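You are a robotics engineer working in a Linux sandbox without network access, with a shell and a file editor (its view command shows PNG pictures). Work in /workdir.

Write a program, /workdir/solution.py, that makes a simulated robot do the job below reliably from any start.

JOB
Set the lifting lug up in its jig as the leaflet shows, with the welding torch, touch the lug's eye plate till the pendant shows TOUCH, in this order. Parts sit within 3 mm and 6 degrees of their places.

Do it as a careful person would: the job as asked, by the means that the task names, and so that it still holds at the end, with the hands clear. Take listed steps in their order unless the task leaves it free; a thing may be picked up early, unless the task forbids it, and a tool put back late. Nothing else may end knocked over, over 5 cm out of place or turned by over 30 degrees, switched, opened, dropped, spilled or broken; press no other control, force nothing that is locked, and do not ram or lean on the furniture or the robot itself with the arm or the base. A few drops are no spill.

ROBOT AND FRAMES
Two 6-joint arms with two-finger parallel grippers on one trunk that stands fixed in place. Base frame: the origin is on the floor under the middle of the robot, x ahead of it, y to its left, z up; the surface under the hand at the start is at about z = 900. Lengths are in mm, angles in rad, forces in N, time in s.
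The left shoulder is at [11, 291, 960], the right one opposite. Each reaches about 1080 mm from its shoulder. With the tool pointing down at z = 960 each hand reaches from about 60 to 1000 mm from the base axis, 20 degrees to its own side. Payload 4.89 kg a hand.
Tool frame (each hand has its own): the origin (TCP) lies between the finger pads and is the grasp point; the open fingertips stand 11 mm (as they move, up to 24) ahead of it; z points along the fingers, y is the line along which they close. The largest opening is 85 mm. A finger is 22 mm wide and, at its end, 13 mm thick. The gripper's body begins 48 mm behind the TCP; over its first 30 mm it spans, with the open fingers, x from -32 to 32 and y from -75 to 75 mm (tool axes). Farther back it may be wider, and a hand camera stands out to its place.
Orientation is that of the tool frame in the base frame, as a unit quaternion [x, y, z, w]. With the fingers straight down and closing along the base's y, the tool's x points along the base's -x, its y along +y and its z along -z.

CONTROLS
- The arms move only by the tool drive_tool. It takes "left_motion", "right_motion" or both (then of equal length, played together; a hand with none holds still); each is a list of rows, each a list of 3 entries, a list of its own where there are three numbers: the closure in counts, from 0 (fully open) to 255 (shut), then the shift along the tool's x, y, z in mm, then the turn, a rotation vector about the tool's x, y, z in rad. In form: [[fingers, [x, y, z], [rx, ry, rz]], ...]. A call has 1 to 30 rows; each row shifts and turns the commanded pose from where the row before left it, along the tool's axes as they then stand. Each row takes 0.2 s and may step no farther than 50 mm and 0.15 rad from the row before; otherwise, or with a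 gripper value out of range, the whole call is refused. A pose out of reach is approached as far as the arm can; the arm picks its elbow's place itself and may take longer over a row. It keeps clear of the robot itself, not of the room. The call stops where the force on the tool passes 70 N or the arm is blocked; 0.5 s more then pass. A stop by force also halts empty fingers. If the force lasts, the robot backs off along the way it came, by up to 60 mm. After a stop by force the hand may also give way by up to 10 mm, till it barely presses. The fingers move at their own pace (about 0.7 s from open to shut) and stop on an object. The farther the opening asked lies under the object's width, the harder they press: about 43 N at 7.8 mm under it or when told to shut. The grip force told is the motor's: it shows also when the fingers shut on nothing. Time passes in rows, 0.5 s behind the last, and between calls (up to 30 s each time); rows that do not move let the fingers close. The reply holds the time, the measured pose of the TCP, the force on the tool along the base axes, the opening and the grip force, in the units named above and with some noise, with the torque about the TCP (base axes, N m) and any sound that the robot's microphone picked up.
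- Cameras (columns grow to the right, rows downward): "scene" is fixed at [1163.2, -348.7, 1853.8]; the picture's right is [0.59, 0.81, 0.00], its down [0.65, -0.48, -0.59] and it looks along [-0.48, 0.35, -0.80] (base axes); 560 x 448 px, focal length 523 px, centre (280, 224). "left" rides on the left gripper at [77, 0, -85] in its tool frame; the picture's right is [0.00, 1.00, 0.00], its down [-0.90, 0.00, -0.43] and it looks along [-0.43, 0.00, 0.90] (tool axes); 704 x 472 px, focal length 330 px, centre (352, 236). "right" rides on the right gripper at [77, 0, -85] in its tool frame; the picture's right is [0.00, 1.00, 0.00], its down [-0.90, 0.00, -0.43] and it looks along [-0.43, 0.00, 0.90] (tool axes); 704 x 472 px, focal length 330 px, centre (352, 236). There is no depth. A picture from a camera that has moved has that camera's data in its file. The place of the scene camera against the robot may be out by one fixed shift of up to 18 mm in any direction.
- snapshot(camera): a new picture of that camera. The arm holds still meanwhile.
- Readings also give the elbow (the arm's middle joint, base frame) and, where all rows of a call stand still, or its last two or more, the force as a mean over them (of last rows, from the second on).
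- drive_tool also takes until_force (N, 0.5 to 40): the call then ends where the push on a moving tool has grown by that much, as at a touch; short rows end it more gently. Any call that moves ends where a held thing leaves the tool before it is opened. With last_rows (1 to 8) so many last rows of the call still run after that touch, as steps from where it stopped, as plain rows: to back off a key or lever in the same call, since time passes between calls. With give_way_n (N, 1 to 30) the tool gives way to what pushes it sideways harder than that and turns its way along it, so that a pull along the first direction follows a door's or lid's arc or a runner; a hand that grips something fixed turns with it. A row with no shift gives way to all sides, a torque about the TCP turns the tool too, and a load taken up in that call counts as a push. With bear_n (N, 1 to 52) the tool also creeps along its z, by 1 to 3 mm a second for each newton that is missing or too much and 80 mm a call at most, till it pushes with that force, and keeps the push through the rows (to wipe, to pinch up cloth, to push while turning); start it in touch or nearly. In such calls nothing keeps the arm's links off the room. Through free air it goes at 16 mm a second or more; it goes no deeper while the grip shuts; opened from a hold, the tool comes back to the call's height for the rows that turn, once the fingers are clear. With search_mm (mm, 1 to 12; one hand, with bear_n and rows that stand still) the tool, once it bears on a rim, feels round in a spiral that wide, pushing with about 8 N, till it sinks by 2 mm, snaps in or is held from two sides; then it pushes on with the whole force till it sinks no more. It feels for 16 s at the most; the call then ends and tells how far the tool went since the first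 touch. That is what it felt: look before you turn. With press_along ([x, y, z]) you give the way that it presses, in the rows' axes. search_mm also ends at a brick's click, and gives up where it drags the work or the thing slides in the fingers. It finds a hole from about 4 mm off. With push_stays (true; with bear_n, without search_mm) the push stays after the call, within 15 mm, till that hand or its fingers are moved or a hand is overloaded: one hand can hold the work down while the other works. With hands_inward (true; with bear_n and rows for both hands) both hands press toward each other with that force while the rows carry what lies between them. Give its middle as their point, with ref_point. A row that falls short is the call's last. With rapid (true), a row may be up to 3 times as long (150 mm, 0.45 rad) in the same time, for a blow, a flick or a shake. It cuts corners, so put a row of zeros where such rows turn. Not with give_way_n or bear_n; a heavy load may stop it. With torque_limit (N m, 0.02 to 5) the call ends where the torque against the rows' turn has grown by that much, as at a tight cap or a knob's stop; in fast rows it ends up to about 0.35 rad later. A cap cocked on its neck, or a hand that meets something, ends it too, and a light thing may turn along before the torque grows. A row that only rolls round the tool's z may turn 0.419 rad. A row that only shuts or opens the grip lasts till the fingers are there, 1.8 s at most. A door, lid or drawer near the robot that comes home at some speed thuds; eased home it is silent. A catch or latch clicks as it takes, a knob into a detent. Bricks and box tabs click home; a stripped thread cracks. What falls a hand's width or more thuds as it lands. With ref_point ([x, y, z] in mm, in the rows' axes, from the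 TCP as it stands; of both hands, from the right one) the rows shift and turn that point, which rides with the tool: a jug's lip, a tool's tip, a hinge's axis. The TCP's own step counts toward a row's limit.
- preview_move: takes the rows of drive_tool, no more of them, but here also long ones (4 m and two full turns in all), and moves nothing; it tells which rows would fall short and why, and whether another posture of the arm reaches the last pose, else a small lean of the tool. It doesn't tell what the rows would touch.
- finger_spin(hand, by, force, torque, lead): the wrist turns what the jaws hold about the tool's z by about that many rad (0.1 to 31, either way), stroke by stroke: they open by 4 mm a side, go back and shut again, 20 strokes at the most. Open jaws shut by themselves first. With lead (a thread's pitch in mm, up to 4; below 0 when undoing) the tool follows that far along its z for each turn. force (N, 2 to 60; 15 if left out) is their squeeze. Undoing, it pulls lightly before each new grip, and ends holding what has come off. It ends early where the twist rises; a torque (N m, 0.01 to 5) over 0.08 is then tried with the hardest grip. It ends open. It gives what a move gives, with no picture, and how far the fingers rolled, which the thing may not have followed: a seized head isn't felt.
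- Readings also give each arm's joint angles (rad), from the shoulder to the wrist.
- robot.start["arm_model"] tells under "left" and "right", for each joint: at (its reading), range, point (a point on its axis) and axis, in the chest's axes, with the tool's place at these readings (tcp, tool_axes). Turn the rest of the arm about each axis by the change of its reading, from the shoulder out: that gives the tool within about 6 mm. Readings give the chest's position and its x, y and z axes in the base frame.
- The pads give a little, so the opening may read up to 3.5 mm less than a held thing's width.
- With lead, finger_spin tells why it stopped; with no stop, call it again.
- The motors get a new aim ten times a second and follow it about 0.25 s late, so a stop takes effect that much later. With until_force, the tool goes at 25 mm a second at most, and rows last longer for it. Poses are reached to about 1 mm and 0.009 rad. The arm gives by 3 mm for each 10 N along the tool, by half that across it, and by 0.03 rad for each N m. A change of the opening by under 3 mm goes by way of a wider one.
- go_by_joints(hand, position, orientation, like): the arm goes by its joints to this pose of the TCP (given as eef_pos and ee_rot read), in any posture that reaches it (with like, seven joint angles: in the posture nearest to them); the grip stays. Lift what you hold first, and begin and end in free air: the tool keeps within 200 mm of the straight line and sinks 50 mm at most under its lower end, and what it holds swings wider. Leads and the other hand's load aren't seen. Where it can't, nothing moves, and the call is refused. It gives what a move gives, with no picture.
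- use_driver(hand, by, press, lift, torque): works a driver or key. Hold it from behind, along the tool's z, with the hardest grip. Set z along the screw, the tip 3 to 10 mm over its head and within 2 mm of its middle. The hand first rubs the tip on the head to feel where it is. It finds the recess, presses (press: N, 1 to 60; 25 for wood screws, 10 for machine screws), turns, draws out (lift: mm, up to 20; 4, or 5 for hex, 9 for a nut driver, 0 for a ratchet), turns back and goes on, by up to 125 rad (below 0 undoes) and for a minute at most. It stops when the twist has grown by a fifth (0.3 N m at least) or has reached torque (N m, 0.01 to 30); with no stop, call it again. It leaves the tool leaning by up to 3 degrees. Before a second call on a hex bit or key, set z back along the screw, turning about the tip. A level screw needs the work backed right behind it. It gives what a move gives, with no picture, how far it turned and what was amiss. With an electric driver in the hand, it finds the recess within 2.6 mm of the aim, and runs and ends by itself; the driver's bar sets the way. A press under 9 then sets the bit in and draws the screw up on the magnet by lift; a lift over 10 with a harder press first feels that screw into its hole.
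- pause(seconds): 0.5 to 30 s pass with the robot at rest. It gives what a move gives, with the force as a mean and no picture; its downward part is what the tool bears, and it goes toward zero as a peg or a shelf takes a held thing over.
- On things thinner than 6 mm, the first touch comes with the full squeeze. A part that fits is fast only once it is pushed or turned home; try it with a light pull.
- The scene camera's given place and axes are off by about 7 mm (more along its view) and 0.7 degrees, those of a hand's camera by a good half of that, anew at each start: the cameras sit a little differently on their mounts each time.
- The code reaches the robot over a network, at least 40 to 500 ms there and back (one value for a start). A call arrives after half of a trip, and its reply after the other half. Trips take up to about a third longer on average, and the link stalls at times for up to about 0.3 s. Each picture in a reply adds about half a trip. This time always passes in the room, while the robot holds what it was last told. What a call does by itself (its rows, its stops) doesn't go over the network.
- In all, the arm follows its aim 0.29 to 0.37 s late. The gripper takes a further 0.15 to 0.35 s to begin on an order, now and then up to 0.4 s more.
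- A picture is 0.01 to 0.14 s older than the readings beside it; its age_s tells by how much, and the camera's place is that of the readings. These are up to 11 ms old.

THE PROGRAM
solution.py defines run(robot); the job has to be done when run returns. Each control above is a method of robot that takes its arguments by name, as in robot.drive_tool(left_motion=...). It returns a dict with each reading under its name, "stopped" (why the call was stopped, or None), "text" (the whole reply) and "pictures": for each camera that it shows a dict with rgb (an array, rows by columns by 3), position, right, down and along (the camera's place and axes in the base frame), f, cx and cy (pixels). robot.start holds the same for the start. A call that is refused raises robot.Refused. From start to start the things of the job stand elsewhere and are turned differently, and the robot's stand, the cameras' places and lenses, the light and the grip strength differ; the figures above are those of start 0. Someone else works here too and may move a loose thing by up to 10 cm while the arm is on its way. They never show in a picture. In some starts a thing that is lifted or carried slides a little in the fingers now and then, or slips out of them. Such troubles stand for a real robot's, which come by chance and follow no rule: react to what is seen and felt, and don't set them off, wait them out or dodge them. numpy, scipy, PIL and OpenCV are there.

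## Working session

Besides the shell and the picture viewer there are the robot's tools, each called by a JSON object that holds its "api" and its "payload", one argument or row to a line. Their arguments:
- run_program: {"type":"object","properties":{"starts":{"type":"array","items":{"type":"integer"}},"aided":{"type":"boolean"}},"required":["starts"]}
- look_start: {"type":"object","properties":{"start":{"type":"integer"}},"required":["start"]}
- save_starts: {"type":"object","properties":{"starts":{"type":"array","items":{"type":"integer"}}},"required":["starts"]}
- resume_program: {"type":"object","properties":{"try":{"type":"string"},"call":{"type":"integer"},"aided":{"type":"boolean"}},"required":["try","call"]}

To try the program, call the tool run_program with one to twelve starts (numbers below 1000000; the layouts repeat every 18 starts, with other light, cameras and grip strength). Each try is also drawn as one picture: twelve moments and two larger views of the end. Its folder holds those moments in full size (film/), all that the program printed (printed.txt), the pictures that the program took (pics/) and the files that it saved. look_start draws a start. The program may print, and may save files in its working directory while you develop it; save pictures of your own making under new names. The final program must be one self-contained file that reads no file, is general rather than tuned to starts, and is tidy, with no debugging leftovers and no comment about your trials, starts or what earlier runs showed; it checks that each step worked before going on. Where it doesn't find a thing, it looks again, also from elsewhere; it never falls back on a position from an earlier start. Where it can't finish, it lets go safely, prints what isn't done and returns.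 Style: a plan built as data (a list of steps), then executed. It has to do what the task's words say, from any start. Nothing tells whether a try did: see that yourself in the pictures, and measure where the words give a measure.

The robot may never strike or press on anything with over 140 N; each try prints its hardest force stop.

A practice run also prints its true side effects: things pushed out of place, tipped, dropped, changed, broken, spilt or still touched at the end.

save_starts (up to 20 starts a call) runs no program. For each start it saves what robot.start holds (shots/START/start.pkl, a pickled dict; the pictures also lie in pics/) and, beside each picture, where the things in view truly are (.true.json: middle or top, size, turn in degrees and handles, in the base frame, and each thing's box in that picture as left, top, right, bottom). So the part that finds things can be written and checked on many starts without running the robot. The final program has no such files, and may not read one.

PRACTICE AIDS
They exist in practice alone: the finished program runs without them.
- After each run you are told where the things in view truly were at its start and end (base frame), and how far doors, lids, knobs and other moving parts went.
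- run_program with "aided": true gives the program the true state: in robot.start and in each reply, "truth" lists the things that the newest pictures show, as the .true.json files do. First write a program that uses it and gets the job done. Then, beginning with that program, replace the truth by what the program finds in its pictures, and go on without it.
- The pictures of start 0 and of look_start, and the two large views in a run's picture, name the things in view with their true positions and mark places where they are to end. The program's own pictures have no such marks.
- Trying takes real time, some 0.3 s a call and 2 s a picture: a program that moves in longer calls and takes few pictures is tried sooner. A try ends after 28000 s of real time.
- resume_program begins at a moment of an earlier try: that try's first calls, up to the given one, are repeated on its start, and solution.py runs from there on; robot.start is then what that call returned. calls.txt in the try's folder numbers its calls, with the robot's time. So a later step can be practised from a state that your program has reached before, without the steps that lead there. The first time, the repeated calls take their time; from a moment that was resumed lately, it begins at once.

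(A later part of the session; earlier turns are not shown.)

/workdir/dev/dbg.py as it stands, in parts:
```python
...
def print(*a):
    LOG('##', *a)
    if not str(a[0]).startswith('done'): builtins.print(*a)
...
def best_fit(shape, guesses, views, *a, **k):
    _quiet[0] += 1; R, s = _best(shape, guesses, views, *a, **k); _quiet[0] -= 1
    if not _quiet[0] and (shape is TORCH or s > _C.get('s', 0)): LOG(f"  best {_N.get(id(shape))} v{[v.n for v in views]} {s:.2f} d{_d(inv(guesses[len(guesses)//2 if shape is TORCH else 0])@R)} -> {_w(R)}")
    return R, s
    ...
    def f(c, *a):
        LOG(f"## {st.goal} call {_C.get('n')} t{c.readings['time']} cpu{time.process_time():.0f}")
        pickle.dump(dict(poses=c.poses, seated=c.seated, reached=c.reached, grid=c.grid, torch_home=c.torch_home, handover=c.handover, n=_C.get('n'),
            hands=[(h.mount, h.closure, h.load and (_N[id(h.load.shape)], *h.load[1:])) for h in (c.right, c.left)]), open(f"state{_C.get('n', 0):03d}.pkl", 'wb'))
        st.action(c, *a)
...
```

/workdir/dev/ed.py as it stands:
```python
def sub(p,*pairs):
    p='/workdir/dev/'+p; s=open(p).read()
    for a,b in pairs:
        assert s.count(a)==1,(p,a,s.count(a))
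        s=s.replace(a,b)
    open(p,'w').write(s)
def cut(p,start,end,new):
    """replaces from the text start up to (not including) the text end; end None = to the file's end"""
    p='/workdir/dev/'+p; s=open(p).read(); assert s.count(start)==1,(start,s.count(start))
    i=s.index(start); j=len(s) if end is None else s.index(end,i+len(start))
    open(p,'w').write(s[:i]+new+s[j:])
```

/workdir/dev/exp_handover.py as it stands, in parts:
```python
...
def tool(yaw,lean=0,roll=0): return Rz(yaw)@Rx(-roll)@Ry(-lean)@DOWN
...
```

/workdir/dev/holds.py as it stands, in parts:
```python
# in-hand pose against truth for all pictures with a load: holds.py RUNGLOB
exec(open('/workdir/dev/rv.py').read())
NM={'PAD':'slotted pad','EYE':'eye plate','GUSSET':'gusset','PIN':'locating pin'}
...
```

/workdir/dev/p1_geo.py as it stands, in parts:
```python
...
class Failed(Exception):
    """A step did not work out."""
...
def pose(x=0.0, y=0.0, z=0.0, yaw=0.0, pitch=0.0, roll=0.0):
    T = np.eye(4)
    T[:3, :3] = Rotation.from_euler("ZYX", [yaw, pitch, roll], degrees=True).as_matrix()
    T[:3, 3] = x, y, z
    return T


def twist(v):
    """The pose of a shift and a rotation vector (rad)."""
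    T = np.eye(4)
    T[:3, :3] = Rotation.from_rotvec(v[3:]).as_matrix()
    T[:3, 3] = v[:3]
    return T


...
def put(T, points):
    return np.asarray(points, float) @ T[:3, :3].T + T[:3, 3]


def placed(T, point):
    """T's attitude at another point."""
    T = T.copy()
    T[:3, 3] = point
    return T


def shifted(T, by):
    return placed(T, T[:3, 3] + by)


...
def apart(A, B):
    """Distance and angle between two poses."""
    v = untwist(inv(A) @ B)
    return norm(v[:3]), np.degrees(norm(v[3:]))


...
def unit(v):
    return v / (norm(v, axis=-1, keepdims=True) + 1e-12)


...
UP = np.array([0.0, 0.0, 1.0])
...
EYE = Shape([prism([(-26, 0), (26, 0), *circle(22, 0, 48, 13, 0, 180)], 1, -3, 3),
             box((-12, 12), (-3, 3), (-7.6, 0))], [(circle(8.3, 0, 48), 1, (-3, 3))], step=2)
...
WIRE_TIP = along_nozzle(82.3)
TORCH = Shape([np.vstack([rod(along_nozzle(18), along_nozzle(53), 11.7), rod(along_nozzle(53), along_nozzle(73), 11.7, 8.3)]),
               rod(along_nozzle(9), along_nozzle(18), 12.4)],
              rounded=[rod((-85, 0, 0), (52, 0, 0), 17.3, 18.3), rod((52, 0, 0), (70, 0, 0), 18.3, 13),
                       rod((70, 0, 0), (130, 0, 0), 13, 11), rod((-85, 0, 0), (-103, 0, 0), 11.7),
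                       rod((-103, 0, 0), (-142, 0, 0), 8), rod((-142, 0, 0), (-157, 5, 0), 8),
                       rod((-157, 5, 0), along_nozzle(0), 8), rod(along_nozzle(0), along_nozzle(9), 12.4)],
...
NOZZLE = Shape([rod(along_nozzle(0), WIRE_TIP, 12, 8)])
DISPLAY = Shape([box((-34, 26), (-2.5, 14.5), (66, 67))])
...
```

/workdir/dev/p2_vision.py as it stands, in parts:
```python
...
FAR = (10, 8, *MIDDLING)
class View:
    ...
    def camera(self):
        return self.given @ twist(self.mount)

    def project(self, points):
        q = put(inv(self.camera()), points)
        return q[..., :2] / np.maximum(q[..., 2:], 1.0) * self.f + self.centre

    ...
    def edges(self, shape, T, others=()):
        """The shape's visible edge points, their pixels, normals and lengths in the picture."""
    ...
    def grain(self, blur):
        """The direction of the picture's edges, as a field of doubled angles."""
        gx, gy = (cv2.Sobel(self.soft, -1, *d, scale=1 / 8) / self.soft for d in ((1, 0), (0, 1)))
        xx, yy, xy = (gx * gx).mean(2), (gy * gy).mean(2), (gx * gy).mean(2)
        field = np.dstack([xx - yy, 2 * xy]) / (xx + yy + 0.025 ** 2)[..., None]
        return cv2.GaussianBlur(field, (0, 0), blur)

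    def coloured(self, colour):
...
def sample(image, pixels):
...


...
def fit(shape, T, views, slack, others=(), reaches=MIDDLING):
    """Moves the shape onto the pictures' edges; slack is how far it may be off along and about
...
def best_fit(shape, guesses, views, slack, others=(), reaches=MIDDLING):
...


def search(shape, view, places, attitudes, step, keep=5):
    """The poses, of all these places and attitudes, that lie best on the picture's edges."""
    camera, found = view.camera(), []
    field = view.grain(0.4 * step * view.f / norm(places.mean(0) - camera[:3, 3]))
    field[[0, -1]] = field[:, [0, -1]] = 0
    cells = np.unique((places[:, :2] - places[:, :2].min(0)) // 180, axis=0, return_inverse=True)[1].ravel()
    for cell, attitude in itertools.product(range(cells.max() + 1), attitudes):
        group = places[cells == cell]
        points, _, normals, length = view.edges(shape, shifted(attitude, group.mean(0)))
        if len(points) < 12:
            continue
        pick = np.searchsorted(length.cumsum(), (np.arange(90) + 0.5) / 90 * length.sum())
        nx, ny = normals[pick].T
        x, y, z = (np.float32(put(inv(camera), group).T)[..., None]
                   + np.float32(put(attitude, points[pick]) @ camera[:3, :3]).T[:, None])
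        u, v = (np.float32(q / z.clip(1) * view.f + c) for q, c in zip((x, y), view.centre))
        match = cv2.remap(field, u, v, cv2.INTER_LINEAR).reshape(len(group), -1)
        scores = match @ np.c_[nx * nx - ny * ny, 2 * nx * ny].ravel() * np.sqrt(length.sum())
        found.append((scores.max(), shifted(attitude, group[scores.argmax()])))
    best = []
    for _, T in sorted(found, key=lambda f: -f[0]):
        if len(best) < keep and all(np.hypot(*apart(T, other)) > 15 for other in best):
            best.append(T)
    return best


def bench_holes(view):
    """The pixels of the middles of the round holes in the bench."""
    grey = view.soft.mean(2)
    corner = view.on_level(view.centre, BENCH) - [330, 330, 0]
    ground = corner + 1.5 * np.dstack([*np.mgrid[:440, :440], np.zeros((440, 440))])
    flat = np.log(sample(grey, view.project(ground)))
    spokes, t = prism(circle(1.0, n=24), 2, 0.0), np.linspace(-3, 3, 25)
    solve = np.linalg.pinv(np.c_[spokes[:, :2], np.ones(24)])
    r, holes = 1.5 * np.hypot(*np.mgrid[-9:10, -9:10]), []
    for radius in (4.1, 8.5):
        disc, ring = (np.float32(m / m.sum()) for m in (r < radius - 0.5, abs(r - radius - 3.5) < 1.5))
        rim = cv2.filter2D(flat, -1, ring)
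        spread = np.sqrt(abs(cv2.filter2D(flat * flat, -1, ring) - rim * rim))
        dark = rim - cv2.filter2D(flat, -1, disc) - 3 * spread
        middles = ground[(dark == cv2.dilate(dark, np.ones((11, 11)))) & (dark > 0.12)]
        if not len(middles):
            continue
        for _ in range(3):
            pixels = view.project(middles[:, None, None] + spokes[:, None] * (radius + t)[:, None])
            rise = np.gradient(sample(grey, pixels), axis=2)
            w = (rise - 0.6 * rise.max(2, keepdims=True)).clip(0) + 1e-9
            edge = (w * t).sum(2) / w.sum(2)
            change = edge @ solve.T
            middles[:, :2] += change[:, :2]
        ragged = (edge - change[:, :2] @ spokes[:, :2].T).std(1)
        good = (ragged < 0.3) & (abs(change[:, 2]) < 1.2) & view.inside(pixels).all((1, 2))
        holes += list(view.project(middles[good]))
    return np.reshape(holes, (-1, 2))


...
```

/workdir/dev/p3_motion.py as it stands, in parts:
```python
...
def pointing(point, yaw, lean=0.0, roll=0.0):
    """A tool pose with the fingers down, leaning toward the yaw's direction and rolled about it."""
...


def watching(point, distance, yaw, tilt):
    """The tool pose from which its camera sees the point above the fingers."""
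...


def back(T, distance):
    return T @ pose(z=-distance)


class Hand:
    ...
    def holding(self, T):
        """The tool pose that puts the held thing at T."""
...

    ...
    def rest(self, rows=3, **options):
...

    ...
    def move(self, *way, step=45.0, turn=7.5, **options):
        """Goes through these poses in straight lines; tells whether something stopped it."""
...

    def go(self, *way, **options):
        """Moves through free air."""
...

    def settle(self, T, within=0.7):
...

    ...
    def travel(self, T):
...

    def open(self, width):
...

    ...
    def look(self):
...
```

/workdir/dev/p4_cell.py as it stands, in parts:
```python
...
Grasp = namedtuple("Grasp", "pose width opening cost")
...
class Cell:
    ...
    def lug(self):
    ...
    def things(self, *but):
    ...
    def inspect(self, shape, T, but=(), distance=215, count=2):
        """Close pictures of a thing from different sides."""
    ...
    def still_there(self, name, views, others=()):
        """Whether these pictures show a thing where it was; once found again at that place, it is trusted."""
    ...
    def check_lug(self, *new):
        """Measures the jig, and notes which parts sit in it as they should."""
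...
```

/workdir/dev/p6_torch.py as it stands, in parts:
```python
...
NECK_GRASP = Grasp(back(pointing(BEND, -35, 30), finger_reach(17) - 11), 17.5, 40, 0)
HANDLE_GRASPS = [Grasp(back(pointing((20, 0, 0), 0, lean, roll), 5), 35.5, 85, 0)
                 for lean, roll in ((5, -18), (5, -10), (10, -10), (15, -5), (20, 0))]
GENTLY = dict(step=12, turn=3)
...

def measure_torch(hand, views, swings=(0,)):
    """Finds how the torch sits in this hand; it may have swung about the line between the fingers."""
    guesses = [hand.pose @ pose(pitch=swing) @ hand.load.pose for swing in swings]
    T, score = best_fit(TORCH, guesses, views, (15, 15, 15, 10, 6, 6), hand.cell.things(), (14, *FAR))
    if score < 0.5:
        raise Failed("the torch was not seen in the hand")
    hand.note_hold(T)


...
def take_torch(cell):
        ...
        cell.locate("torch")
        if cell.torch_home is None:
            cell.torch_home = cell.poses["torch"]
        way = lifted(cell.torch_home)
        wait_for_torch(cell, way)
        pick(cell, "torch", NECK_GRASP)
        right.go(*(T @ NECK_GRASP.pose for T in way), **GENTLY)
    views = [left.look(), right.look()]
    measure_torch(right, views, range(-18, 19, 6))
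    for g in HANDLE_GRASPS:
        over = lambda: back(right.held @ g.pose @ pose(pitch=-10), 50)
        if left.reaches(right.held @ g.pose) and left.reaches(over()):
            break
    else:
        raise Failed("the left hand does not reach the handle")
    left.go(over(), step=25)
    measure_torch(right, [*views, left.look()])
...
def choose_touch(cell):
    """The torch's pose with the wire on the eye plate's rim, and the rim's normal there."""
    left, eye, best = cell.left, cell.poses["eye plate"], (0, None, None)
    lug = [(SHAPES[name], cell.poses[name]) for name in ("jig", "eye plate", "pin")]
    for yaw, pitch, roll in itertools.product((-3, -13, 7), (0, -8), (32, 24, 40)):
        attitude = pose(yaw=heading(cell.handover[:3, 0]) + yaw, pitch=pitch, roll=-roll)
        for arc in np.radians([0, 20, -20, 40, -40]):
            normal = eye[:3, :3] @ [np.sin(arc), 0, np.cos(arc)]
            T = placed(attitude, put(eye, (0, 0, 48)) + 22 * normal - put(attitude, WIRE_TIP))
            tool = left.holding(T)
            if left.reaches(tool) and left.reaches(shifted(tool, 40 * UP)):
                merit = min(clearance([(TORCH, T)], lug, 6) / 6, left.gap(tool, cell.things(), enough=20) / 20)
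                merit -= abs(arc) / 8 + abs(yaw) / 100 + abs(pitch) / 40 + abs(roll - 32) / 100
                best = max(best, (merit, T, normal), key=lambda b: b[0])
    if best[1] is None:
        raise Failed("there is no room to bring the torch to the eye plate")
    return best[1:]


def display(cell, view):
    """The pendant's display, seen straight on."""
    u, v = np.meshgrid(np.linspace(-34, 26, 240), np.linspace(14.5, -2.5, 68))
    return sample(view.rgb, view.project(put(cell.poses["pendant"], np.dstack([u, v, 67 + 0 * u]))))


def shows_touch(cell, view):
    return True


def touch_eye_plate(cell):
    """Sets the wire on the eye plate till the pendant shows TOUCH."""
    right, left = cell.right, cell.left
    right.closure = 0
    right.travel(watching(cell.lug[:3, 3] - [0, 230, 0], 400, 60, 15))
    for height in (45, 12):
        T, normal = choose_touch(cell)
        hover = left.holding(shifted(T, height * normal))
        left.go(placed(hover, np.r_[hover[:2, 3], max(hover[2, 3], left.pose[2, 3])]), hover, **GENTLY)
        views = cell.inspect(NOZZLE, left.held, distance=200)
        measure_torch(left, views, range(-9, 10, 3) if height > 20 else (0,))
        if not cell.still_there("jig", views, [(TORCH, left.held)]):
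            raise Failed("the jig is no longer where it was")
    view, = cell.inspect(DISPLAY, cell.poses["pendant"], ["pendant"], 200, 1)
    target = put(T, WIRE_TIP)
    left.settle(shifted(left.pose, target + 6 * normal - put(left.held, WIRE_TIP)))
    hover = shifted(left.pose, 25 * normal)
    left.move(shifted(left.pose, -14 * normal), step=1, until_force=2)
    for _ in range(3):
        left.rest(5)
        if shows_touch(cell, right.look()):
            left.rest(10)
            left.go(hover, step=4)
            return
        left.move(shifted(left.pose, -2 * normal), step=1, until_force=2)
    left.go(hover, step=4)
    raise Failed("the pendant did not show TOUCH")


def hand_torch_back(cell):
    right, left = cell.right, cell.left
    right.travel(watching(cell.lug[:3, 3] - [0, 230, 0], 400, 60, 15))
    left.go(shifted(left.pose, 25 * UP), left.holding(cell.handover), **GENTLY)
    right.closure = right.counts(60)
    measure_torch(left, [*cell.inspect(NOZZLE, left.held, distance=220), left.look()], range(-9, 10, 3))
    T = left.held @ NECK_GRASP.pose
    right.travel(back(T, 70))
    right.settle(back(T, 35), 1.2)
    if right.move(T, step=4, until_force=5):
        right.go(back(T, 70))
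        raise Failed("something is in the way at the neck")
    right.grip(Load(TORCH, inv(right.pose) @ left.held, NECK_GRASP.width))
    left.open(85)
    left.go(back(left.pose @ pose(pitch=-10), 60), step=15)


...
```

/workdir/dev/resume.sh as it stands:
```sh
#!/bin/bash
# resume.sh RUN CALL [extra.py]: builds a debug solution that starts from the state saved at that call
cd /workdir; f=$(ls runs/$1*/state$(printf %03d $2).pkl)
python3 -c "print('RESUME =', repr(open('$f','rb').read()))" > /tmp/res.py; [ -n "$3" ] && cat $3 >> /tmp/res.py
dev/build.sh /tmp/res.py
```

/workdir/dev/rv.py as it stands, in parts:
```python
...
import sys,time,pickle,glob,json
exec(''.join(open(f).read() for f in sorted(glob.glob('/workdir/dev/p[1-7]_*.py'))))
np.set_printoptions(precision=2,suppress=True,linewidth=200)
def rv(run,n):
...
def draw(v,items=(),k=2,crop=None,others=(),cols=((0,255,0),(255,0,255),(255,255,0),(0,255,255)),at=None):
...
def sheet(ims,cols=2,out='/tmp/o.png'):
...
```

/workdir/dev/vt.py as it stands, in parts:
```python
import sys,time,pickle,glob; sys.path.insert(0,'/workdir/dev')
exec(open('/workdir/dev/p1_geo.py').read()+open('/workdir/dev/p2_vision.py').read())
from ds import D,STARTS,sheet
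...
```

```bash
cd /workdir; cat > /tmp/hunt.py <<'E'
def outline(view, shape, T, others=(), count=90):
    """Evenly spread visible edge points, the doubled angles of their normals, and the edges' length."""
    points, _, normals, length = view.edges(shape, T, others)
    if len(points) < 12:
        return np.zeros((1, 3)), np.zeros(2), 0.0
    pick = np.searchsorted(length.cumsum(), (np.arange(count) + 0.5) / count * length.sum())
    nx, ny = normals[pick].T
    return points[pick], np.c_[nx * nx - ny * ny, 2 * nx * ny].ravel() / count, length.sum()

def hunt(shape, T, views, about, spread, others=()):
    rng = np.random.default_rng(0)
    spread = np.r_[spread[:3], np.radians(spread[3:])]
    seen = [(view, *outline(view, shape, T, others)) for view in views]
    best = np.zeros((1, 6))
    for narrow, blur in ((1, 2.0), (0.4, 1.2), (0.2, 0.8), (0.1, 0.5)):
        moves = np.resize(best, (8000, 6)) + rng.normal(size=(8000, 6)) * spread * narrow
        turned, scores = Rotation.from_rotvec(moves[:, 3:]).as_matrix(), 0
        for view, points, directions, length in seen:
            local = put(inv(about) @ T, points) @ turned.transpose(0, 2, 1) + moves[:, None, :3]
            pixels = view.project(put(about, local))
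            field = view.grain(blur * view.f / np.median(norm(put(T, points) - view.camera()[:3, 3], axis=1)))
            field[[0, -1]] = field[:, [0, -1]] = 0
            scores = scores + sample(field, pixels).reshape(len(moves), -1) @ directions * np.sqrt(length) * blur_gain(view,T,points)
        best = moves[np.argsort(-scores)[:int(80*narrow)]]
    return [about @ twist(v) @ inv(about) @ T for v in best]
def blur_gain(view,T,points): return max(1,(view.f / np.median(norm(put(T, points) - view.camera()[:3, 3], axis=1))))**.5
E
cat > /tmp/a.py <<'E'
exec(open('/workdir/dev/rv.py').read()); exec(open('/tmp/hunt.py').read())
rng=np.random.default_rng(1)
for run,ns in (('027_start3',(1,2)),('026_start3',(42,43))):
  vs=[rv(run,n) for n in ns]
  ld=vs[0].d['load'][0][1]; G=vs[0].tool@pose(z=13)
  for k in range(6):
      T0=G@twist(rng.normal(size=6)*[2,.5,2,.06,.1,.03]*(k>0))@inv(G)@vs[0].tool@ld
      t=time.time(); gs=hunt(TORCH,T0,vs,G,(4,1.5,4,7,8,4)); t1=time.time()
      r=[fit(TORCH,g,vs,(15,15,15,10,6,6),[],FAR) for g in gs]; T,s=max(r,key=lambda f:f[1])
      print(round(s,2),sum(x[1]>s-.05 for x in r),len(r),T[:3,3],put(T,WIRE_TIP),round(t1-t,1),round(time.time()-t1,1))
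E
python3 /tmp/a.py
```

```text
0.71 8 8 [ 701.41  139.44 1048.64] [ 464.74  102.26 1110.35] 1.4 1.1
0.72 8 8 [ 701.46  139.45 1048.68] [ 464.76  102.23 1110.27] 1.2 0.8
0.72 8 8 [ 701.31  138.97 1047.88] [ 464.76  102.28 1110.35] 1.2 1.1
0.71 8 8 [ 701.54  139.82 1049.27] [ 464.76  102.23 1110.29] 1.6 1.1
0.72 8 8 [ 701.55  139.79 1049.2 ] [ 464.77  102.22 1110.26] 1.3 1.2
0.72 8 8 [ 701.27  138.8  1047.61] [ 464.77  102.29 1110.34] 1.3 0.9
0.71 8 8 [ 698.71  146.29 1051.74] [ 464.14   98.39 1114.08] 1.3 1.2
0.71 8 8 [ 698.7   146.27 1051.71] [ 464.14   98.4  1114.09] 1.4 0.8
0.71 8 8 [ 698.71  146.29 1051.74] [ 464.14   98.4  1114.09] 1.2 1.0
0.71 8 8 [ 698.69  146.22 1051.64] [ 464.14   98.4  1114.09] 1.4 1.0
0.71 8 8 [ 698.71  146.29 1051.76] [ 464.14   98.4  1114.09] 1.2 0.9
0.71 8 8 [ 698.71  146.28 1051.72] [ 464.14   98.39 1114.09] 1.3 1.2
```

```bash
cd /workdir; cat > /tmp/e.py <<'E'
exec(open('/workdir/dev/ed.py').read())
sub('p2_vision.py',('''        return cv2.GaussianBlur(field, (0, 0), blur)
''','''        field = cv2.GaussianBlur(field, (0, 0), blur)
        field[[0, -1]] = field[:, [0, -1]] = 0
        return field

    def scale(self, point):
        """Pixels to a mm at this point."""
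        return self.f / norm(point - self.camera()[:3, 3])

    def pattern(self, shape, T, others=(), count=90):
        """Evenly spread points of the shape's visible edges, and weights to match them with the grain."""
        points, _, normals, length = self.edges(shape, T, others)
        if len(points) < 12:
            return shape.points[:1], np.zeros(2)
        pick = np.searchsorted(length.cumsum(), (np.arange(count) + 0.5) / count * length.sum())
        nx, ny = normals[pick].T
        return points[pick], np.c_[nx * nx - ny * ny, 2 * nx * ny].ravel() * np.sqrt(length.sum())
'''),
('''    field = view.grain(0.4 * step * view.f / norm(places.mean(0) - camera[:3, 3]))
    field[[0, -1]] = field[:, [0, -1]] = 0
''','''    field = view.grain(0.4 * step * view.scale(places.mean(0)))
'''),
('''        points, _, normals, length = view.edges(shape, shifted(attitude, group.mean(0)))
        if len(points) < 12:
            continue
        pick = np.searchsorted(length.cumsum(), (np.arange(90) + 0.5) / 90 * length.sum())
        nx, ny = normals[pick].T
''','''        points, weights = view.pattern(shape, shifted(attitude, group.mean(0)))
'''),
('put(attitude, points[pick])','put(attitude, points)'),
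('''        match = cv2.remap(field, u, v, cv2.INTER_LINEAR).reshape(len(group), -1)
        scores = match @ np.c_[nx * nx - ny * ny, 2 * nx * ny].ravel() * np.sqrt(length.sum())
''','''        scores = cv2.remap(field, u, v, cv2.INTER_LINEAR).reshape(len(group), -1) @ weights
'''),
('''def bench_holes(view):''','''def hunt(shape, T, views, about, spread, others=(), tries=8000):
    """The poses that lie best on the pictures' edges, of ever more narrowly sampled shifts and turns of T.
    These are along and about the axes of the pose about."""
    rng, best = np.random.default_rng(0), np.zeros((1, 6))
    spread = np.r_[spread[:3], np.radians(spread[3:])]
    patterns = [view.pattern(shape, T, others) for view in views]
    for narrow, blur in ((1, 2.0), (0.4, 1.2), (0.2, 0.8), (0.1, 0.5)):
        moves = np.resize(best, (tries, 6)) + rng.normal(size=(tries, 6)) * spread * narrow
        turned, scores = Rotation.from_rotvec(-moves[:, 3:]).as_matrix(), 0
        for view, (points, weights) in zip(views, patterns):
            scale = view.scale(np.median(put(T, points), axis=0))
            pixels = view.project(put(about, put(inv(about) @ T, points) @ turned + moves[:, None, :3]))
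            scores += sample(view.grain(blur * scale), pixels).reshape(tries, -1) @ weights * np.sqrt(scale)
        best = moves[np.argsort(-scores)[:int(80 * narrow)]]
    return [about @ twist(v) @ inv(about) @ T for v in best[::3]]


def bench_holes(view):'''))
cut('p6_torch.py','def measure_torch','    if score < 0.5','''def measure_torch(hand, views):
    """Finds how the torch sits in this hand."""
    guesses = hunt(TORCH, hand.held, views, hand.pose @ pose(z=10), (4, 1.5, 4, 7, 8, 3))
    T, score = best_fit(TORCH, [hand.held, *guesses], views, (15, 15, 15, 10, 6, 6), hand.cell.things())
''')
s=open('/workdir/dev/p6_torch.py').read()
s=s.replace(', range(-18, 19, 6))',')').replace(', range(-9, 10, 3) if height > 20 else (0,))',')').replace(', range(-9, 10, 3))',')')
open('/workdir/dev/p6_torch.py','w').write(s)
sub('dbg.py',('guesses[len(guesses)//2 if shape is TORCH else 0]','guesses[0]'))
E
python3 /tmp/e.py; grep -n "measure_torch" dev/p6_torch.py; dev/resume.sh 026_start3 200
```

```text
26:def measure_torch(hand, views):
64:    measure_torch(right, views)
72:    measure_torch(right, [*views, left.look()])
80:    measure_torch(left, [right.look(), left.look()])
122:        measure_torch(left, views)
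146:    measure_torch(left, [*cell.inspect(NOZZLE, left.held, distance=220), left.look()])
```

{"api": "resume_program", "payload": {
  "try": "026_start3",
  "call": 200,
  "aided": true
}}

```text
start 3: the program ran to its end; ended at 770 s after 92 calls; force stops 0; side effects: none; picture: runs/028_start3/film.png
truly, at the start (base frame, mm): lug jig middle [535.0, 115.0, 946.0], turned -90.0 degrees; slotted pad middle [456.0, -146.0, 912.0], turned -179.0 degrees; eye plate middle [583.0, -205.0, 949.0], turned -90.0 degrees; gusset middle [583.0, -52.0, 929.0], turned 0.0 degrees; gusset middle [583.0, -112.0, 929.0], turned 0.0 degrees; locating pin middle [511.0, -215.0, 930.0], turned -90.0 degrees; welding torch middle [904.0, 188.0, 917.0], turned 118.0 degrees; parts board middle [535.0, -150.0, 915.0], turned -90.0 degrees; arc enable button middle [682.0, -224.0, 961.0], slid to -0.0 (shut 0.0, open 2.0); clear button middle [683.0, -259.0, 963.0], slid to -0.0 (shut 0.0, open 2.0)
truly, at the end (base frame, mm): lug jig middle [535.0, 115.0, 946.0], turned -90.0 degrees; slotted pad middle [525.0, 115.0, 920.0], turned 90.0 degrees; eye plate middle [525.0, 115.0, 955.0], turned -90.0 degrees; gusset middle [510.0, 115.0, 936.0], turned -180.0 degrees; gusset middle [541.0, 115.0, 936.0], turned 0.0 degrees; locating pin middle [512.0, -216.0, 933.0], turned -93.0 degrees; welding torch middle [896.0, 190.0, 917.0], turned 107.0 degrees; parts board middle [535.0, -150.0, 915.0], turned -90.0 degrees; arc enable button middle [682.0, -224.0, 961.0], slid to -0.0 (shut 0.0, open 2.0); clear button middle [683.0, -259.0, 963.0], slid to -0.0 (shut 0.0, open 2.0); voltage trim knob middle [722.0, -214.0, 971.0], turned to -0.0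 degrees (shut -90.0, open 90.0); gas test button middle [685.0, -294.0, 961.0], slid to -0.0 (shut 0.0, open 2.0); wire jog button middle [686.0, -329.0, 961.0], slid to -0.0 (shut 0.0, open 2.0); pendant power switch middle [762.0, -214.0, 964.0], turned to 12.0 degrees (shut -12.0, open 12.0); control pendant middle [731.0, -275.0, 933.0], turned -88.0 degrees; jog direction switch middle [727.0, -331.0, 964.0], turned to -12.0 degrees (shut -12.0, open 12.0)
truly, parts that move: arc enable button slides from 0 (shut) to 2 (open) mm: -0 at the start, -0 to -0 on the way, -0 at the end; clear button slides from 0 (shut) to 2 (open) mm: -0 at the start, -0 to -0 on the way, -0 at the end; torch trigger turns from 0 (shut) to 9 (open) degrees: -0 at the start, -0 to -0 on the way, -0 at the end; voltage trim knob turns from -90 (shut) to 90 (open) degrees: -0 at the start, -0 to -0 on the way, -0 at the end; pliers handle turns from 0 (shut) to 24 (open) degrees: 0.1 at the start, 0.1 to 0.1 on the way, 0.1 at the end; pendant power switch turns from -12 (shut) to 12 (open) degrees: 12 at the start, 12 to 12 on the way, 12 at the end; gas test button slides from 0 (shut) to 2 (open) mm: -0 at the start, -0 to -0 on the way, -0 at the end; emergency stop button slides from 0 (shut) to 5 (open) mm: 0 at the start, 0 to 0 on the way, 0 at the end
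trouble (touch the eye plate till the pendant shows TOUCH): the left arm did not get where it was sent
trouble (push the pin through the eye plate and the post): the pin was not found
trouble (push the pin through the eye plate and the post): the pin was not found
trouble (push the pin through the eye plate and the post): the pin was not found
trouble (push the pin through the eye plate and the post): the pin was not found
not done: push the pin through the eye plate and the post
calls 292 pics 32 real 441 cpu 60
```

```bash
cd /workdir; cut -c1-200 runs/028*/log.txt
```

```text
## torch call 200 t502.9 cpu1
   TRUE gusset [([510.0, 115.0, 936.0], -180.0, 0), ([541.0, 115.0, 936.0], 0.0, 0)]
 look 1 left call 201
 look 2 right call 202
  best TORCH v[1, 2] 0.71 d[ -4.9 -10.8 -10.   -6.7   3.3  -3.9] -> [ 701.6  140.  1049.7] y27.7 t28.1
  measure_torch: right tip [ 464.7  102.1 1110.4] hold [-117.4   74.1   92.1   -0.7   30.1  -32.4] F[12.5  3.4 -9.1] M[ 0.7 -1.4  1.3]
 look 3 left call 204
  best TORCH v[1, 2, 3] 0.68 d[ 0.1  0.4  0.6  0.3 -0.2  0.1] -> [ 701.5  140.4 1050.1] y27.8 t27.7
  measure_torch: right tip [ 464.7  102.1 1110.5] hold [-117.5   74.5   91.6   -1.1   29.9  -32.3] F[12.7  3.1 -9.2] M[ 1.3 -1.2  1.3]
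 c205 t516.5 l [ 719.9  147.  1048.6] y-152.3 t16.0 F[0.8 0.7 0. ] w85.1 {'until_force': 6}  
  shut: w37.7 F[-1.9  0.7  0.5]
   TRUE welding torch [644.0, 140.0, 1043.0] 74.0 94
   TRUE torch nozzle [498.0, 86.0, 1064.0] 74.0 94
 look 4 right call 209
 look 5 left call 210
  best TORCH v[4, 5] 0.67 d[  1.1  -0.9  -2.9   0.7 -10.2  -3.1] -> [ 705.3  140.8 1043.6] y29.0 t19.8
  measure_torch: left tip [ 462.9   95.  1061.8] hold [17.9  1.1  6.4 16.9 -5.5  0.6] F[11.   2.8 -3.2] M[ 2.7 -0.4  4.1]
## touch call 210 t524.9 cpu9
  choose_touch: [ 34.8   0.  -32. ] tip [525.2 114.4 994.1] n [ -0.1  -0.4 100. ]
   TRUE welding torch [693.0, 185.0, 1082.0] 80.0 92
   TRUE torch nozzle [553.0, 119.0, 1107.0] 80.0 92
 look 6 right call 214
 look 7 right call 216
  best TORCH v[6, 7] 0.79 d[ 0.1 -2.4  1.4 17.2 10.2  3.2] -> [ 754.6  189.7 1082.2] y33.9 t18.3
  measure_torch: left tip [ 517.2  124.6 1106.9] hold [18.  -0.8  4.4 -0.2  5.  -1.9] F[ 3.6  1.6 -9.8] M[ 2.7 -0.2  4.4]
  fit JIG v[6, 7] 0.91 d[ 0.1  0.3 -0.1 -0.  -0.   0. ] -> [535.4 114.8 899.8] y-90.0 t0.0
  choose_touch: [ 14.8   0.  -24. ] tip [525.2 100.3 988.9] n [  0.1 -64.6  76.3]
## trouble (touch the eye plate till the pendant shows TOUCH): the left arm did not get where it was sent
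## touch call 217 t554.1 cpu16
  choose_touch: [ 14.8   0.  -24. ] tip [525.2 100.3 988.9] n [  0.1 -64.6  76.3]
   TRUE welding torch [711.0, 70.0, 1045.0] 60.0 105
   TRUE torch nozzle [557.0, 45.0, 1041.0] 60.0 105
 look 8 right call 221
 look 9 right call 223
  best TORCH v[8, 9] 0.73 d[ 1.7 -1.7 -0.8  1.4  0.2  2.6] -> [ 771.4   58.8 1057.6] y17.4 t22.7
  measure_torch: left tip [ 525.3   60.1 1031.8] hold [16.4 -2.4  5.3 -1.7  5.3 -4.5] F[  4.9   4.4 -11.4] M[ 4.5  8.1 15.3]
  fit JIG v[8, 9] 0.85 d[-0.3  0.3 -0.1 -0.1 -0.1 -0. ] -> [535.4 115.2 899.8] y-90.0 t0.1
  choose_touch: [ 14.8   0.  -24. ] tip [525.2 106.9 992.8] n [  0.  -34.6  93.8]
   TRUE welding torch [713.0, 103.0, 1022.0] 57.0 107
   TRUE torch nozzle [557.0, 84.0, 1015.0] 57.0 107
 look 10 right call 226
 look 11 right call 228
  best TORCH v[10, 11] 0.76 d[-0.2  0.5 -1.1 -0.1  0.3  0.4] -> [ 771.4   88.9 1035.9] y14.8 t24.1
  measure_torch: left tip [ 526.3  100.6 1005. ] hold [16.7 -1.9  6.3 -1.6  5.6 -4.9] F[ 3.6  3.5 -9.9] M[ 4.6  7.7 14.7]
  fit JIG v[10, 11] 0.87 d[-0.3  0.1 -0.1 -0.  -0.1 -0.1] -> [535.3 115.2 899.8] y-90.0 t0.1
 look 12 right call 230
 c235 t608.7 l [ 785.5  104.9 1022.1] y-167.3 t26.4 F[  2.8   3.6 -10.3] w36.4 {'until_force': 2}  
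   TRUE welding torch [712.0, 111.0, 1001.0] 57.0 107
 look 13 right call 237
## torch back call 239 t617.1 cpu30
   TRUE welding torch [647.0, 152.0, 1051.0] 68.0 93
   TRUE torch nozzle [498.0, 120.0, 1088.0] 68.0 93
 look 14 right call 243
   TRUE welding torch [646.0, 152.0, 1051.0] 68.0 93
   TRUE torch nozzle [498.0, 119.0, 1088.0] 68.0 93
 look 15 right call 245
 look 16 left call 246
  best TORCH v[14, 15, 16] 0.71 d[ 0.9  1.5 -1.3 -1.2 -0.4 -4.8] -> [ 707.8  144.1 1048.6] y20.6 t27.7
  measure_torch: left tip [ 463.6  132.2 1086.3] hold [16.  -0.3  7.6 -0.2  5.2 -0.2] F[ 15.    1.6 -10.3] M[ 4.2 -4.4  2.4]
 c250 t649.4 r [ 555.1  105.1 1102.7] y-176.7 t38.6 F[ 0.1  0.  -0.5] w60.8 {'until_force': 5}  
  shut: w19.1 F[-2.  -0.7  0. ]
   TRUE welding torch [651.0, 150.0, 1046.0] 67.0 90
   TRUE torch nozzle [502.0, 121.0, 1087.0] 67.0 90
 look 17 left call 255
  calibrate: 3 mount [ 4.1 -2.7 -1.7 -0.1  0.3 -0.1] level 900.6
 c258 t678.3 r [887.5  70.4 941.3] y-142.9 t31.0 F[0.  1.1 0.7] w18.8 {'until_force': 8} stopped in row 12 (right hand): the force on the tool changed by as much as was asked; the commanded pose now  
   TRUE welding torch [896.0, 190.0, 917.0] 107.0 90
   TRUE torch nozzle [803.0, 64.0, 917.0] 107.0 90
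 look 18 right call 263
 look 19 right call 265
  fit TORCH v[18, 19] 0.32 d[ 6.6 -0.9 -0.8 -0.8 -1.6  0.6] -> [953.  235.  917.2] y73.7 t2.1
 look 20 right call 267
  find TORCH v[20] [0.75, 0.52, 0.5, 0.45, 0.42] [949.9 221.7 917.5] y61.8 t0.7 1.8s
 look 21 right call 269
 look 22 right call 271
  fit TORCH v[21, 22] 0.78 d[-0.9  0.6  0.   0.5  0.2  0.1] -> [949.  221.2 917.6] y61.8 t0.2
## clear call 271 t710.0 cpu44
 look 23 right call 273
 look 24 right call 275
  fit JIG v[23, 24] 0.90 d[ 0.1  0.4  0.   0.  -0.   0. ] -> [535.5 114.9 899.9] y-90.0 t0.0
  fit PAD v[23, 24] 0.83 d[ 0.3  0.1  0.9  0.1  0.1 -0. ] -> [525.7 114.6 920.8] y-90.0 t0.2
  best PAD v[23, 24] 0.83 d[ 0.3  0.2 -2.3 -0.   0.1  0. ] -> [525.7 114.6 921.4] y-89.9 t0.1
  fit EYE v[23, 24] 0.79 d[ 0.  -0.  -0.3 -0.3 -0.2  0. ] -> [525.6 114.6 924.5] y-90.0 t0.2
  fit GUSSET v[23, 24] 0.71 d[ 0.4  0.   0.  -0.5  0.   0. ] -> [541.1 114.6 924.9] y0.1 t0.3
  fit GUSSET v[23, 24] 0.57 d[-1.6  0.   0.  -0.  -0.   0. ] -> [512.3 114.5 924.8] y-179.9 t0.2
  fit PIN v[23, 24] 0.18 d[-0.8  0.1  0.2  0.  -0.   0.2] -> [521.8 114.6 973. ] y0.2 t0.2
  best PIN v[23, 24] 0.23 d[-28.4   0.8   0.2   0.   -0.   -0.2] -> [490.4 115.2 973. ] y-0.1 t0.2
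## pin call 276 t728.9 cpu50
 look 25 right call 278
 look 26 right call 280
  fit BOARD v[25, 26] 0.81 d[-0.1  0.4 -0.1  0.  -0.  -0. ] -> [ 535.7 -149.6  900.1] y-90.0 t0.0
  fit PIN v[25, 26] 0.44 d[ 0.7  0.8 -0.3 -0.   0.   0.4] -> [ 484.4 -213.3  929.7] y0.4 t0.0
## trouble (push the pin through the eye plate and the post): the pin was not found
## pin call 280 t738.9 cpu53
 look 27 right call 282
 look 28 right call 284
  fit BOARD v[27, 28] 0.81 d[ 0.1 -0.1 -0.  -0.  -0.   0. ] -> [ 535.6 -149.7  900. ] y-90.0 t0.0
  fit PIN v[27, 28] 0.44 d[ 0.6  0.7 -0.2 -0.  -0.   0.3] -> [ 484.2 -213.6  929.9] y0.3 t0.0
## trouble (push the pin through the eye plate and the post): the pin was not found
## pin call 284 t749.2 cpu55
 look 29 right call 286
 look 30 right call 288
  fit BOARD v[29, 30] 0.78 d[-0.1 -0.1  0.1 -0.  -0.  -0. ] -> [ 535.5 -149.7  900.1] y-90.0 t0.0
  fit PIN v[29, 30] 0.41 d[-0.   0.3 -0.2  0.  -0.  -0.2] -> [ 483.5 -213.8  929.9] y-0.3 t0.0
## trouble (push the pin through the eye plate and the post): the pin was not found
## pin call 288 t758.9 cpu58
 look 31 right call 290
 look 32 right call 292
  fit BOARD v[31, 32] 0.77 d[-0.1  0.2  0.1 -0.  -0.   0. ] -> [ 535.7 -149.6  900.2] y-90.0 t0.0
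  fit PIN v[31, 32] 0.43 d[ 0.1  0.7 -0.4  0.  -0.  -0.6] -> [ 483.8 -213.4  929.8] y-0.6 t0.0
## trouble (push the pin through the eye plate and the post): the pin was not found
## not done: push the pin through the eye plate and the post
```

```bash
cd /workdir; cat > /tmp/a.py <<'E'
exec(open('/workdir/dev/rv.py').read())
vs=[rv('028_start3',n) for n in (10,11,12,13)]
H=vs[2].ltool@vs[2].d['load'][1][1]
ims=[draw(v,[(TORCH,H),(EYE,v.poses['eye plate'])],k=3,crop=(700,500),at=v.project(put(H,WIRE_TIP))) for v in vs[:2]]+[draw(v,[],k=1) for v in vs[2:]]
sheet(ims,2)
print(vs[3].ltool, put(vs[3].ltool@vs[2].d['load'][1][1],WIRE_TIP))
for v in vs: print([(t['name'],t['centre'],t.get('handles')) for t in v.d['truth'] if 'torch' in t['name']])
E
python3 /tmp/a.py
```

```text
[[  -0.97   -0.15    0.2   785.5 ]
 [  -0.22    0.89   -0.4   104.9 ]
 [  -0.12   -0.43   -0.9  1022.1 ]
 [   0.      0.      0.      1.  ]] [525.89 108.96 982.97]
[('welding torch', [713.0, 103.0, 1022.0], [[771.0, 89.0, 1035.0]]), ('torch trigger', [720.0, 97.0, 1026.0], [[732.0, 105.0, 1024.0]]), ('torch nozzle', [557.0, 84.0, 1015.0], None)]
[('welding torch', [713.0, 103.0, 1022.0], [[771.0, 89.0, 1035.0]]), ('torch trigger', [720.0, 97.0, 1026.0], [[732.0, 105.0, 1024.0]]), ('torch nozzle', [557.0, 84.0, 1015.0], None)]
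[('welding torch', [713.0, 103.0, 1022.0], [[771.0, 88.0, 1035.0]]), ('torch trigger', [720.0, 97.0, 1026.0], [[732.0, 105.0, 1024.0]])]
[('welding torch', [712.0, 111.0, 1001.0], [[770.0, 97.0, 1014.0]]), ('torch trigger', [719.0, 105.0, 1004.0], [[732.0, 113.0, 1002.0]])]
```

View /tmp/o.png

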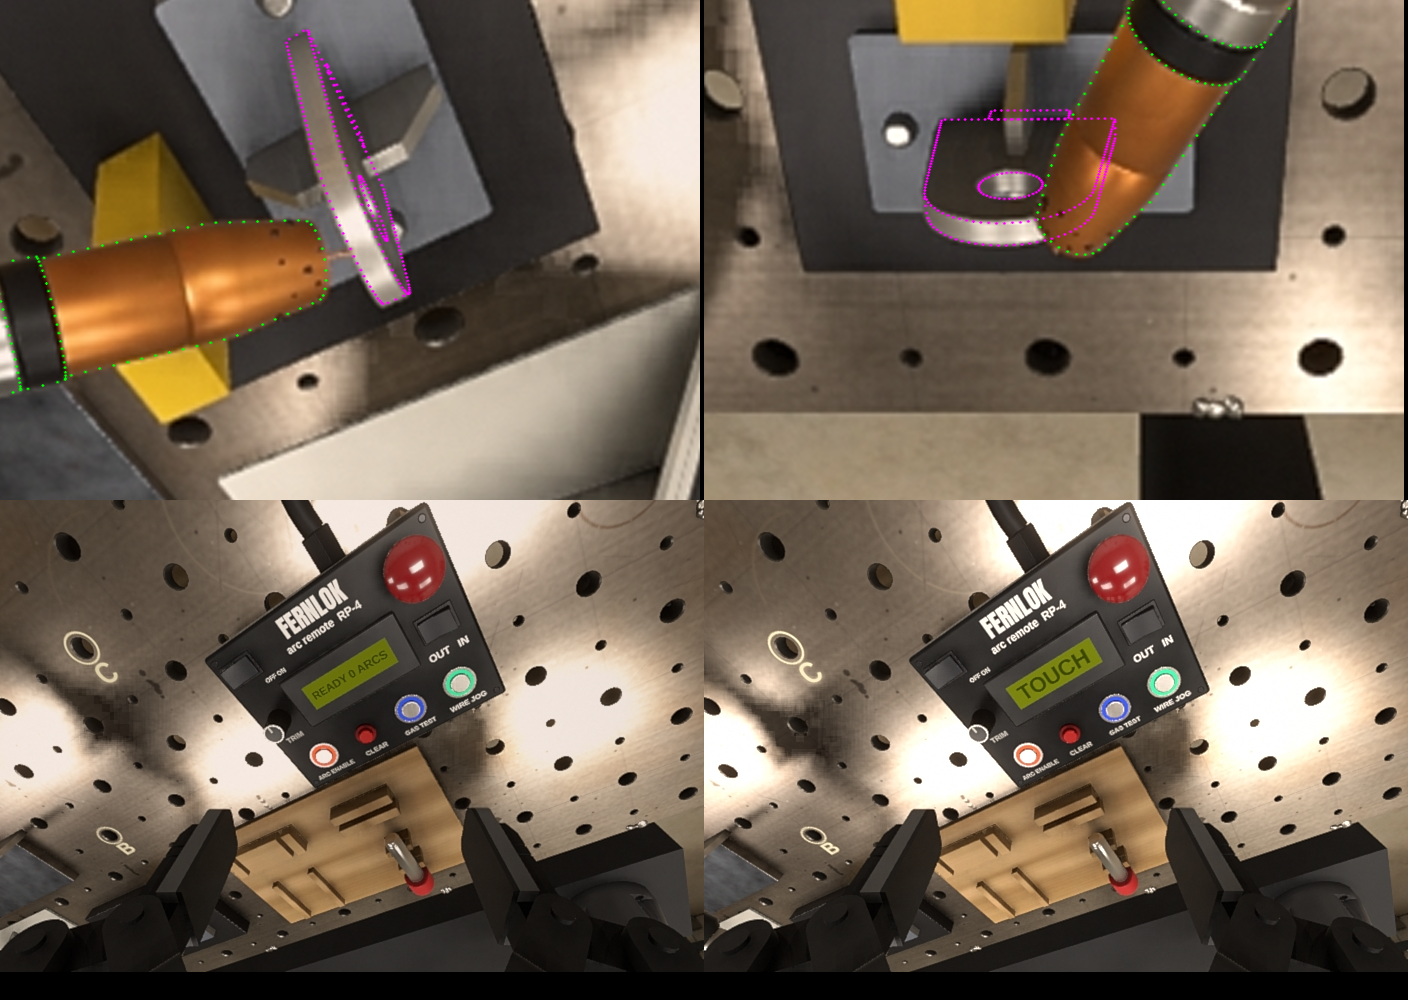

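```bash
cd /workdir; cat > /tmp/a.py <<'E'
exec(open('/workdir/dev/rv.py').read())
class C: pass
def lettering(ink):
    """The part of a picture that holds ink, at a fixed size."""
    rows, columns = (np.flatnonzero(p > 0.25 * p.max()) for p in (ink.sum(1), ink.max(0)))
    ink = cv2.resize(ink[rows[0]:rows[-1] + 1, columns[0]:columns[-1] + 1], (100, 20), interpolation=cv2.INTER_AREA)
    ink = cv2.GaussianBlur(ink, (0, 0), 1.3)
    return unit((ink - ink.mean()).ravel())
ims=[]
for n in (12,13):
  v=rv('028_start3',n); c=C(); c.poses=v.poses
  for off in ((0,0),(1.5,1.),(-1.5,-1)):
    c.poses={'pendant':v.poses['pendant']@pose(*off)}
    u, w = np.meshgrid(np.linspace(-32, 24, 224), np.linspace(13, -1, 56))
    g=sample(v.soft[...,1], v.project(put(c.poses["pendant"], np.dstack([u, w, 67 + 0 * u]))))
    ground=np.percentile(g,70); ink=(0.92*ground-g).clip(0)
    word = cv2.putText(np.zeros((90, 320), np.float32), "TOUCH", (10, 70), cv2.FONT_HERSHEY_SIMPLEX, 2.4, 1.0, 7)
    a,b=lettering(ink),lettering(word); print(n,a@b,a[::-1]@b)
    ims+=[np.dstack([np.uint8(ink/ink.max()*255)]*3),np.dstack([np.uint8(cv2.resize(a.reshape(20,100),(224,56))*2000+100)]*3)]
ims+=[np.dstack([np.uint8(word*255)]*3),np.dstack([np.uint8(cv2.resize(b.reshape(20,100),(224,56))*2000+100)]*3)]
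sheet(ims,4)
E
python3 /tmp/a.py; python3 -c "import cv2;print(cv2.__version__)"
```

```text
12 0.09145756 0.10460542
12 0.08978743 0.10560194
12 -0.12683466 -0.11415907
13 0.9642955 -0.005079511
13 0.96404696 -0.0050297705
13 0.13396317 -0.10040869
4.12.0
```

View /tmp/o.png

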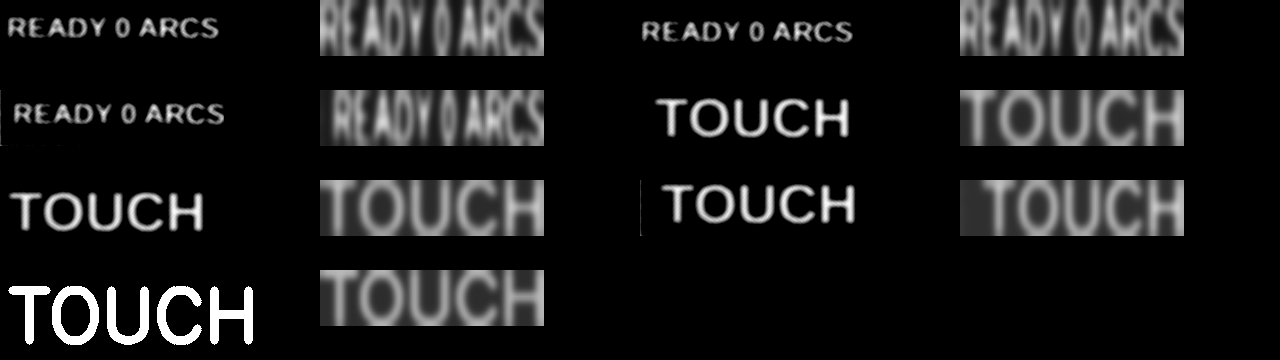

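```bash
cd /workdir; cat > /tmp/e.py <<'E'
exec(open('/workdir/dev/ed.py').read())
sub('p6_torch.py',('''HANDLE_GRASPS = [Grasp(back(pointing((20, 0, 0), 0, lean, roll), 5), 35.5, 85, 0)
                 for lean, roll in ((5, -18), (5, -10), (10, -10), (15, -5), (20, 0))]''',
'''HANDLE_GRASPS = [Grasp(back(pointing((20, 0, 0), 0, lean), 5), 36, 85, 0) for lean in (5, 10, 15, 20)]'''),
('''    left.open(85)
    left.go(back(left.pose @ pose(pitch=-10), 60), step=15)
''','''    left.open(85)
    left.go(back(left.pose @ pose(pitch=-10), 60), step=15)
'''),
('''    right.travel(watching(cell.lug[:3, 3] - [0, 230, 0], 400, 60, 15))
    left.go(shifted(left.pose, 25 * UP)''','''    stand_aside(cell)
    left.go(shifted(left.pose, 25 * UP)'''),
('(0, -8), (32, 24, 40))','(0, -8), (28, 20, 36))'),('abs(roll - 32)','abs(roll - 28)'))
cut('p6_torch.py','def display(','def hand_torch_back','''def shows_touch(cell, view):
    """Looks for the word on the pendant's display, seen straight on at four pixels to a mm."""
    x, y = np.meshgrid(np.arange(-42, 42, 0.25), np.arange(20, -20, -0.25))
    display = sample(view.soft[..., 1], view.project(put(cell.poses["pendant"], np.dstack([x, y, 67 + 0 * x]))))
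    word = cv2.putText(np.zeros((90, 320), np.uint8), "TOUCH", (10, 70), cv2.FONT_HERSHEY_SIMPLEX, 2.4, 1, 7)
    left, top, width, height = cv2.boundingRect(word)
    word = cv2.resize(-np.float32(word[top:top + height, left:left + width]), (193, 38), interpolation=cv2.INTER_AREA)
    word = cv2.GaussianBlur(word, (0, 0), 2)
    return max(cv2.matchTemplate(display, w, cv2.TM_CCOEFF_NORMED).max() for w in (word, word[::-1, ::-1])) > 0.62


def stand_aside(cell):
    cell.right.closure = 0
    cell.right.travel(watching(cell.lug[:3, 3] - [0, 230, 0], 400, 60, 15))


def aim_torch(cell):
    """Brings the wire over the eye plate; gives the point to touch and the rim's normal there."""
    left = cell.left
    stand_aside(cell)
    T, normal = choose_touch(cell)
    for height in (55, 15, 15):
        hover = left.holding(shifted(T, height * normal))
        left.go(placed(hover, np.r_[hover[:2, 3], max(hover[2, 3], left.pose[2, 3])]), hover, **GENTLY)
        views = cell.inspect(NOZZLE, left.held, distance=200)
        measure_torch(left, views)
        if not cell.still_there("jig", views, [(TORCH, left.held)]):
            left.go(shifted(left.pose, 40 * UP), **GENTLY)
            cell.check_lug()
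            raise Failed("the jig is no longer where it was")
        distance, angle = apart(left.pose, left.holding(shifted(T, height * normal)))
        if height < 20 and angle < 4:
            break
        if angle > 4:
            stand_aside(cell)
            T, normal = choose_touch(cell)
    return put(T, WIRE_TIP), normal


def touch_eye_plate(cell):
    """Sets the wire on the eye plate till the pendant shows TOUCH."""
    right, left = cell.right, cell.left
    point, normal = aim_torch(cell)
    cell.inspect(DISPLAY, cell.poses["pendant"], ["pendant"], 200, 1)
    over = lambda height: shifted(left.pose, point + height * normal - put(left.held, WIRE_TIP))
    left.settle(over(7))
    for depth in (1, 2.5, 4, 6):
        left.move(over(-depth), step=1, until_force=3)
        left.rest(5)
        if touched := shows_touch(cell, right.look()):
            left.rest(10)
            break
    left.go(over(30), step=4)
    if not touched:
        raise Failed("the pendant did not show TOUCH")


''')
E
python3 /tmp/e.py; cat > /tmp/a.py <<'E'
exec(open('/workdir/dev/rv.py').read().replace("for f in sorted(glob.glob('/workdir/dev/p[1-7]_*.py'))))","for f in sorted(glob.glob('/workdir/dev/p[1-7]_*.py'))).replace(' > 0.62\\n',' \\n'))"))
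class C: pass
for n in (12,13):
  v=rv('028_start3',n); c=C()
  for off in ((0,0),(1.5,1.),(-2.5,-1),(0,0,0,180),(0,0,2,2)):
    c.poses={'pendant':v.poses['pendant']@pose(*off)}; print(n,off,shows_touch(c,v))
E
python3 /tmp/a.py; cat dev/mock.py
```

```text
12 (0, 0) 0.26555464
12 (1.5, 1.0) 0.26555654
12 (-2.5, -1) 0.2655556
12 (0, 0, 0, 180) 0.2655556
12 (0, 0, 2, 2) 0.2777066
13 (0, 0) 0.9329108
13 (1.5, 1.0) 0.9329096
13 (-2.5, -1) 0.9329102
13 (0, 0, 0, 180) 0.932912
13 (0, 0, 2, 2) 0.8761162
import sys,time,pickle,glob,json
exec(''.join(open(f).read() for f in sorted(glob.glob('/workdir/dev/p[1-7]_*.py'))))
np.set_printoptions(precision=1,suppress=True,linewidth=200)
OFF={0:(0,0),1:(150,100),2:(150,0),3:(100,100),4:(50,50),5:(150,50),6:(100,150),7:(50,0),8:(100,100),9:(100,100),12:(100,100),17:(100,100),10:(0,0),16:(0,0),11:(50,100),13:(0,150),14:(150,100),15:(0,100)}
def setpose(h,T,w=None):
    r=h.cell.readings; r[h.side+'_eef_pos']=T[:3,3]; r[h.side+'_ee_rot']=Rotation.from_matrix(T[:3,:3]).as_quat()
    if w is not None: r[h.side+'_width']=w
def mock(s):
    class R: start=pickle.load(open(f'/workdir/shots/{s}/start.pkl','rb'))
    c=Cell(R); seen={}
    for f in glob.glob(f'/workdir/shots/{s}/pics/*.true.json'):
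        for t in json.load(open(f))['things']: seen[t['name']]=t
    ox,oy=OFF[s]; P=lambda n:pose(*seen[n]['centre'][:2],900,seen[n]['yaw'])
    c.poses={'jig':P('lug jig'),'board':P('parts board') if 'parts board' in seen else pose(435+ox,-250+oy,900,-90),'leaflet':pose(435+ox,355+oy,900,-90),'pendant':pose(621+ox,-375+oy,900,-88),
      'steel angle':pose(632+ox,145+oy,900,-90),'torch':pose(850+ox,129+oy,917,73)}
    t=seen['slotted pad']; c.poses['pad']=pose(*t['centre'],t['yaw'])
    setpose(c.left,pointing((330,560,1350),0)); setpose(c.right,pointing((450,-150,1250),0))
    return c
```

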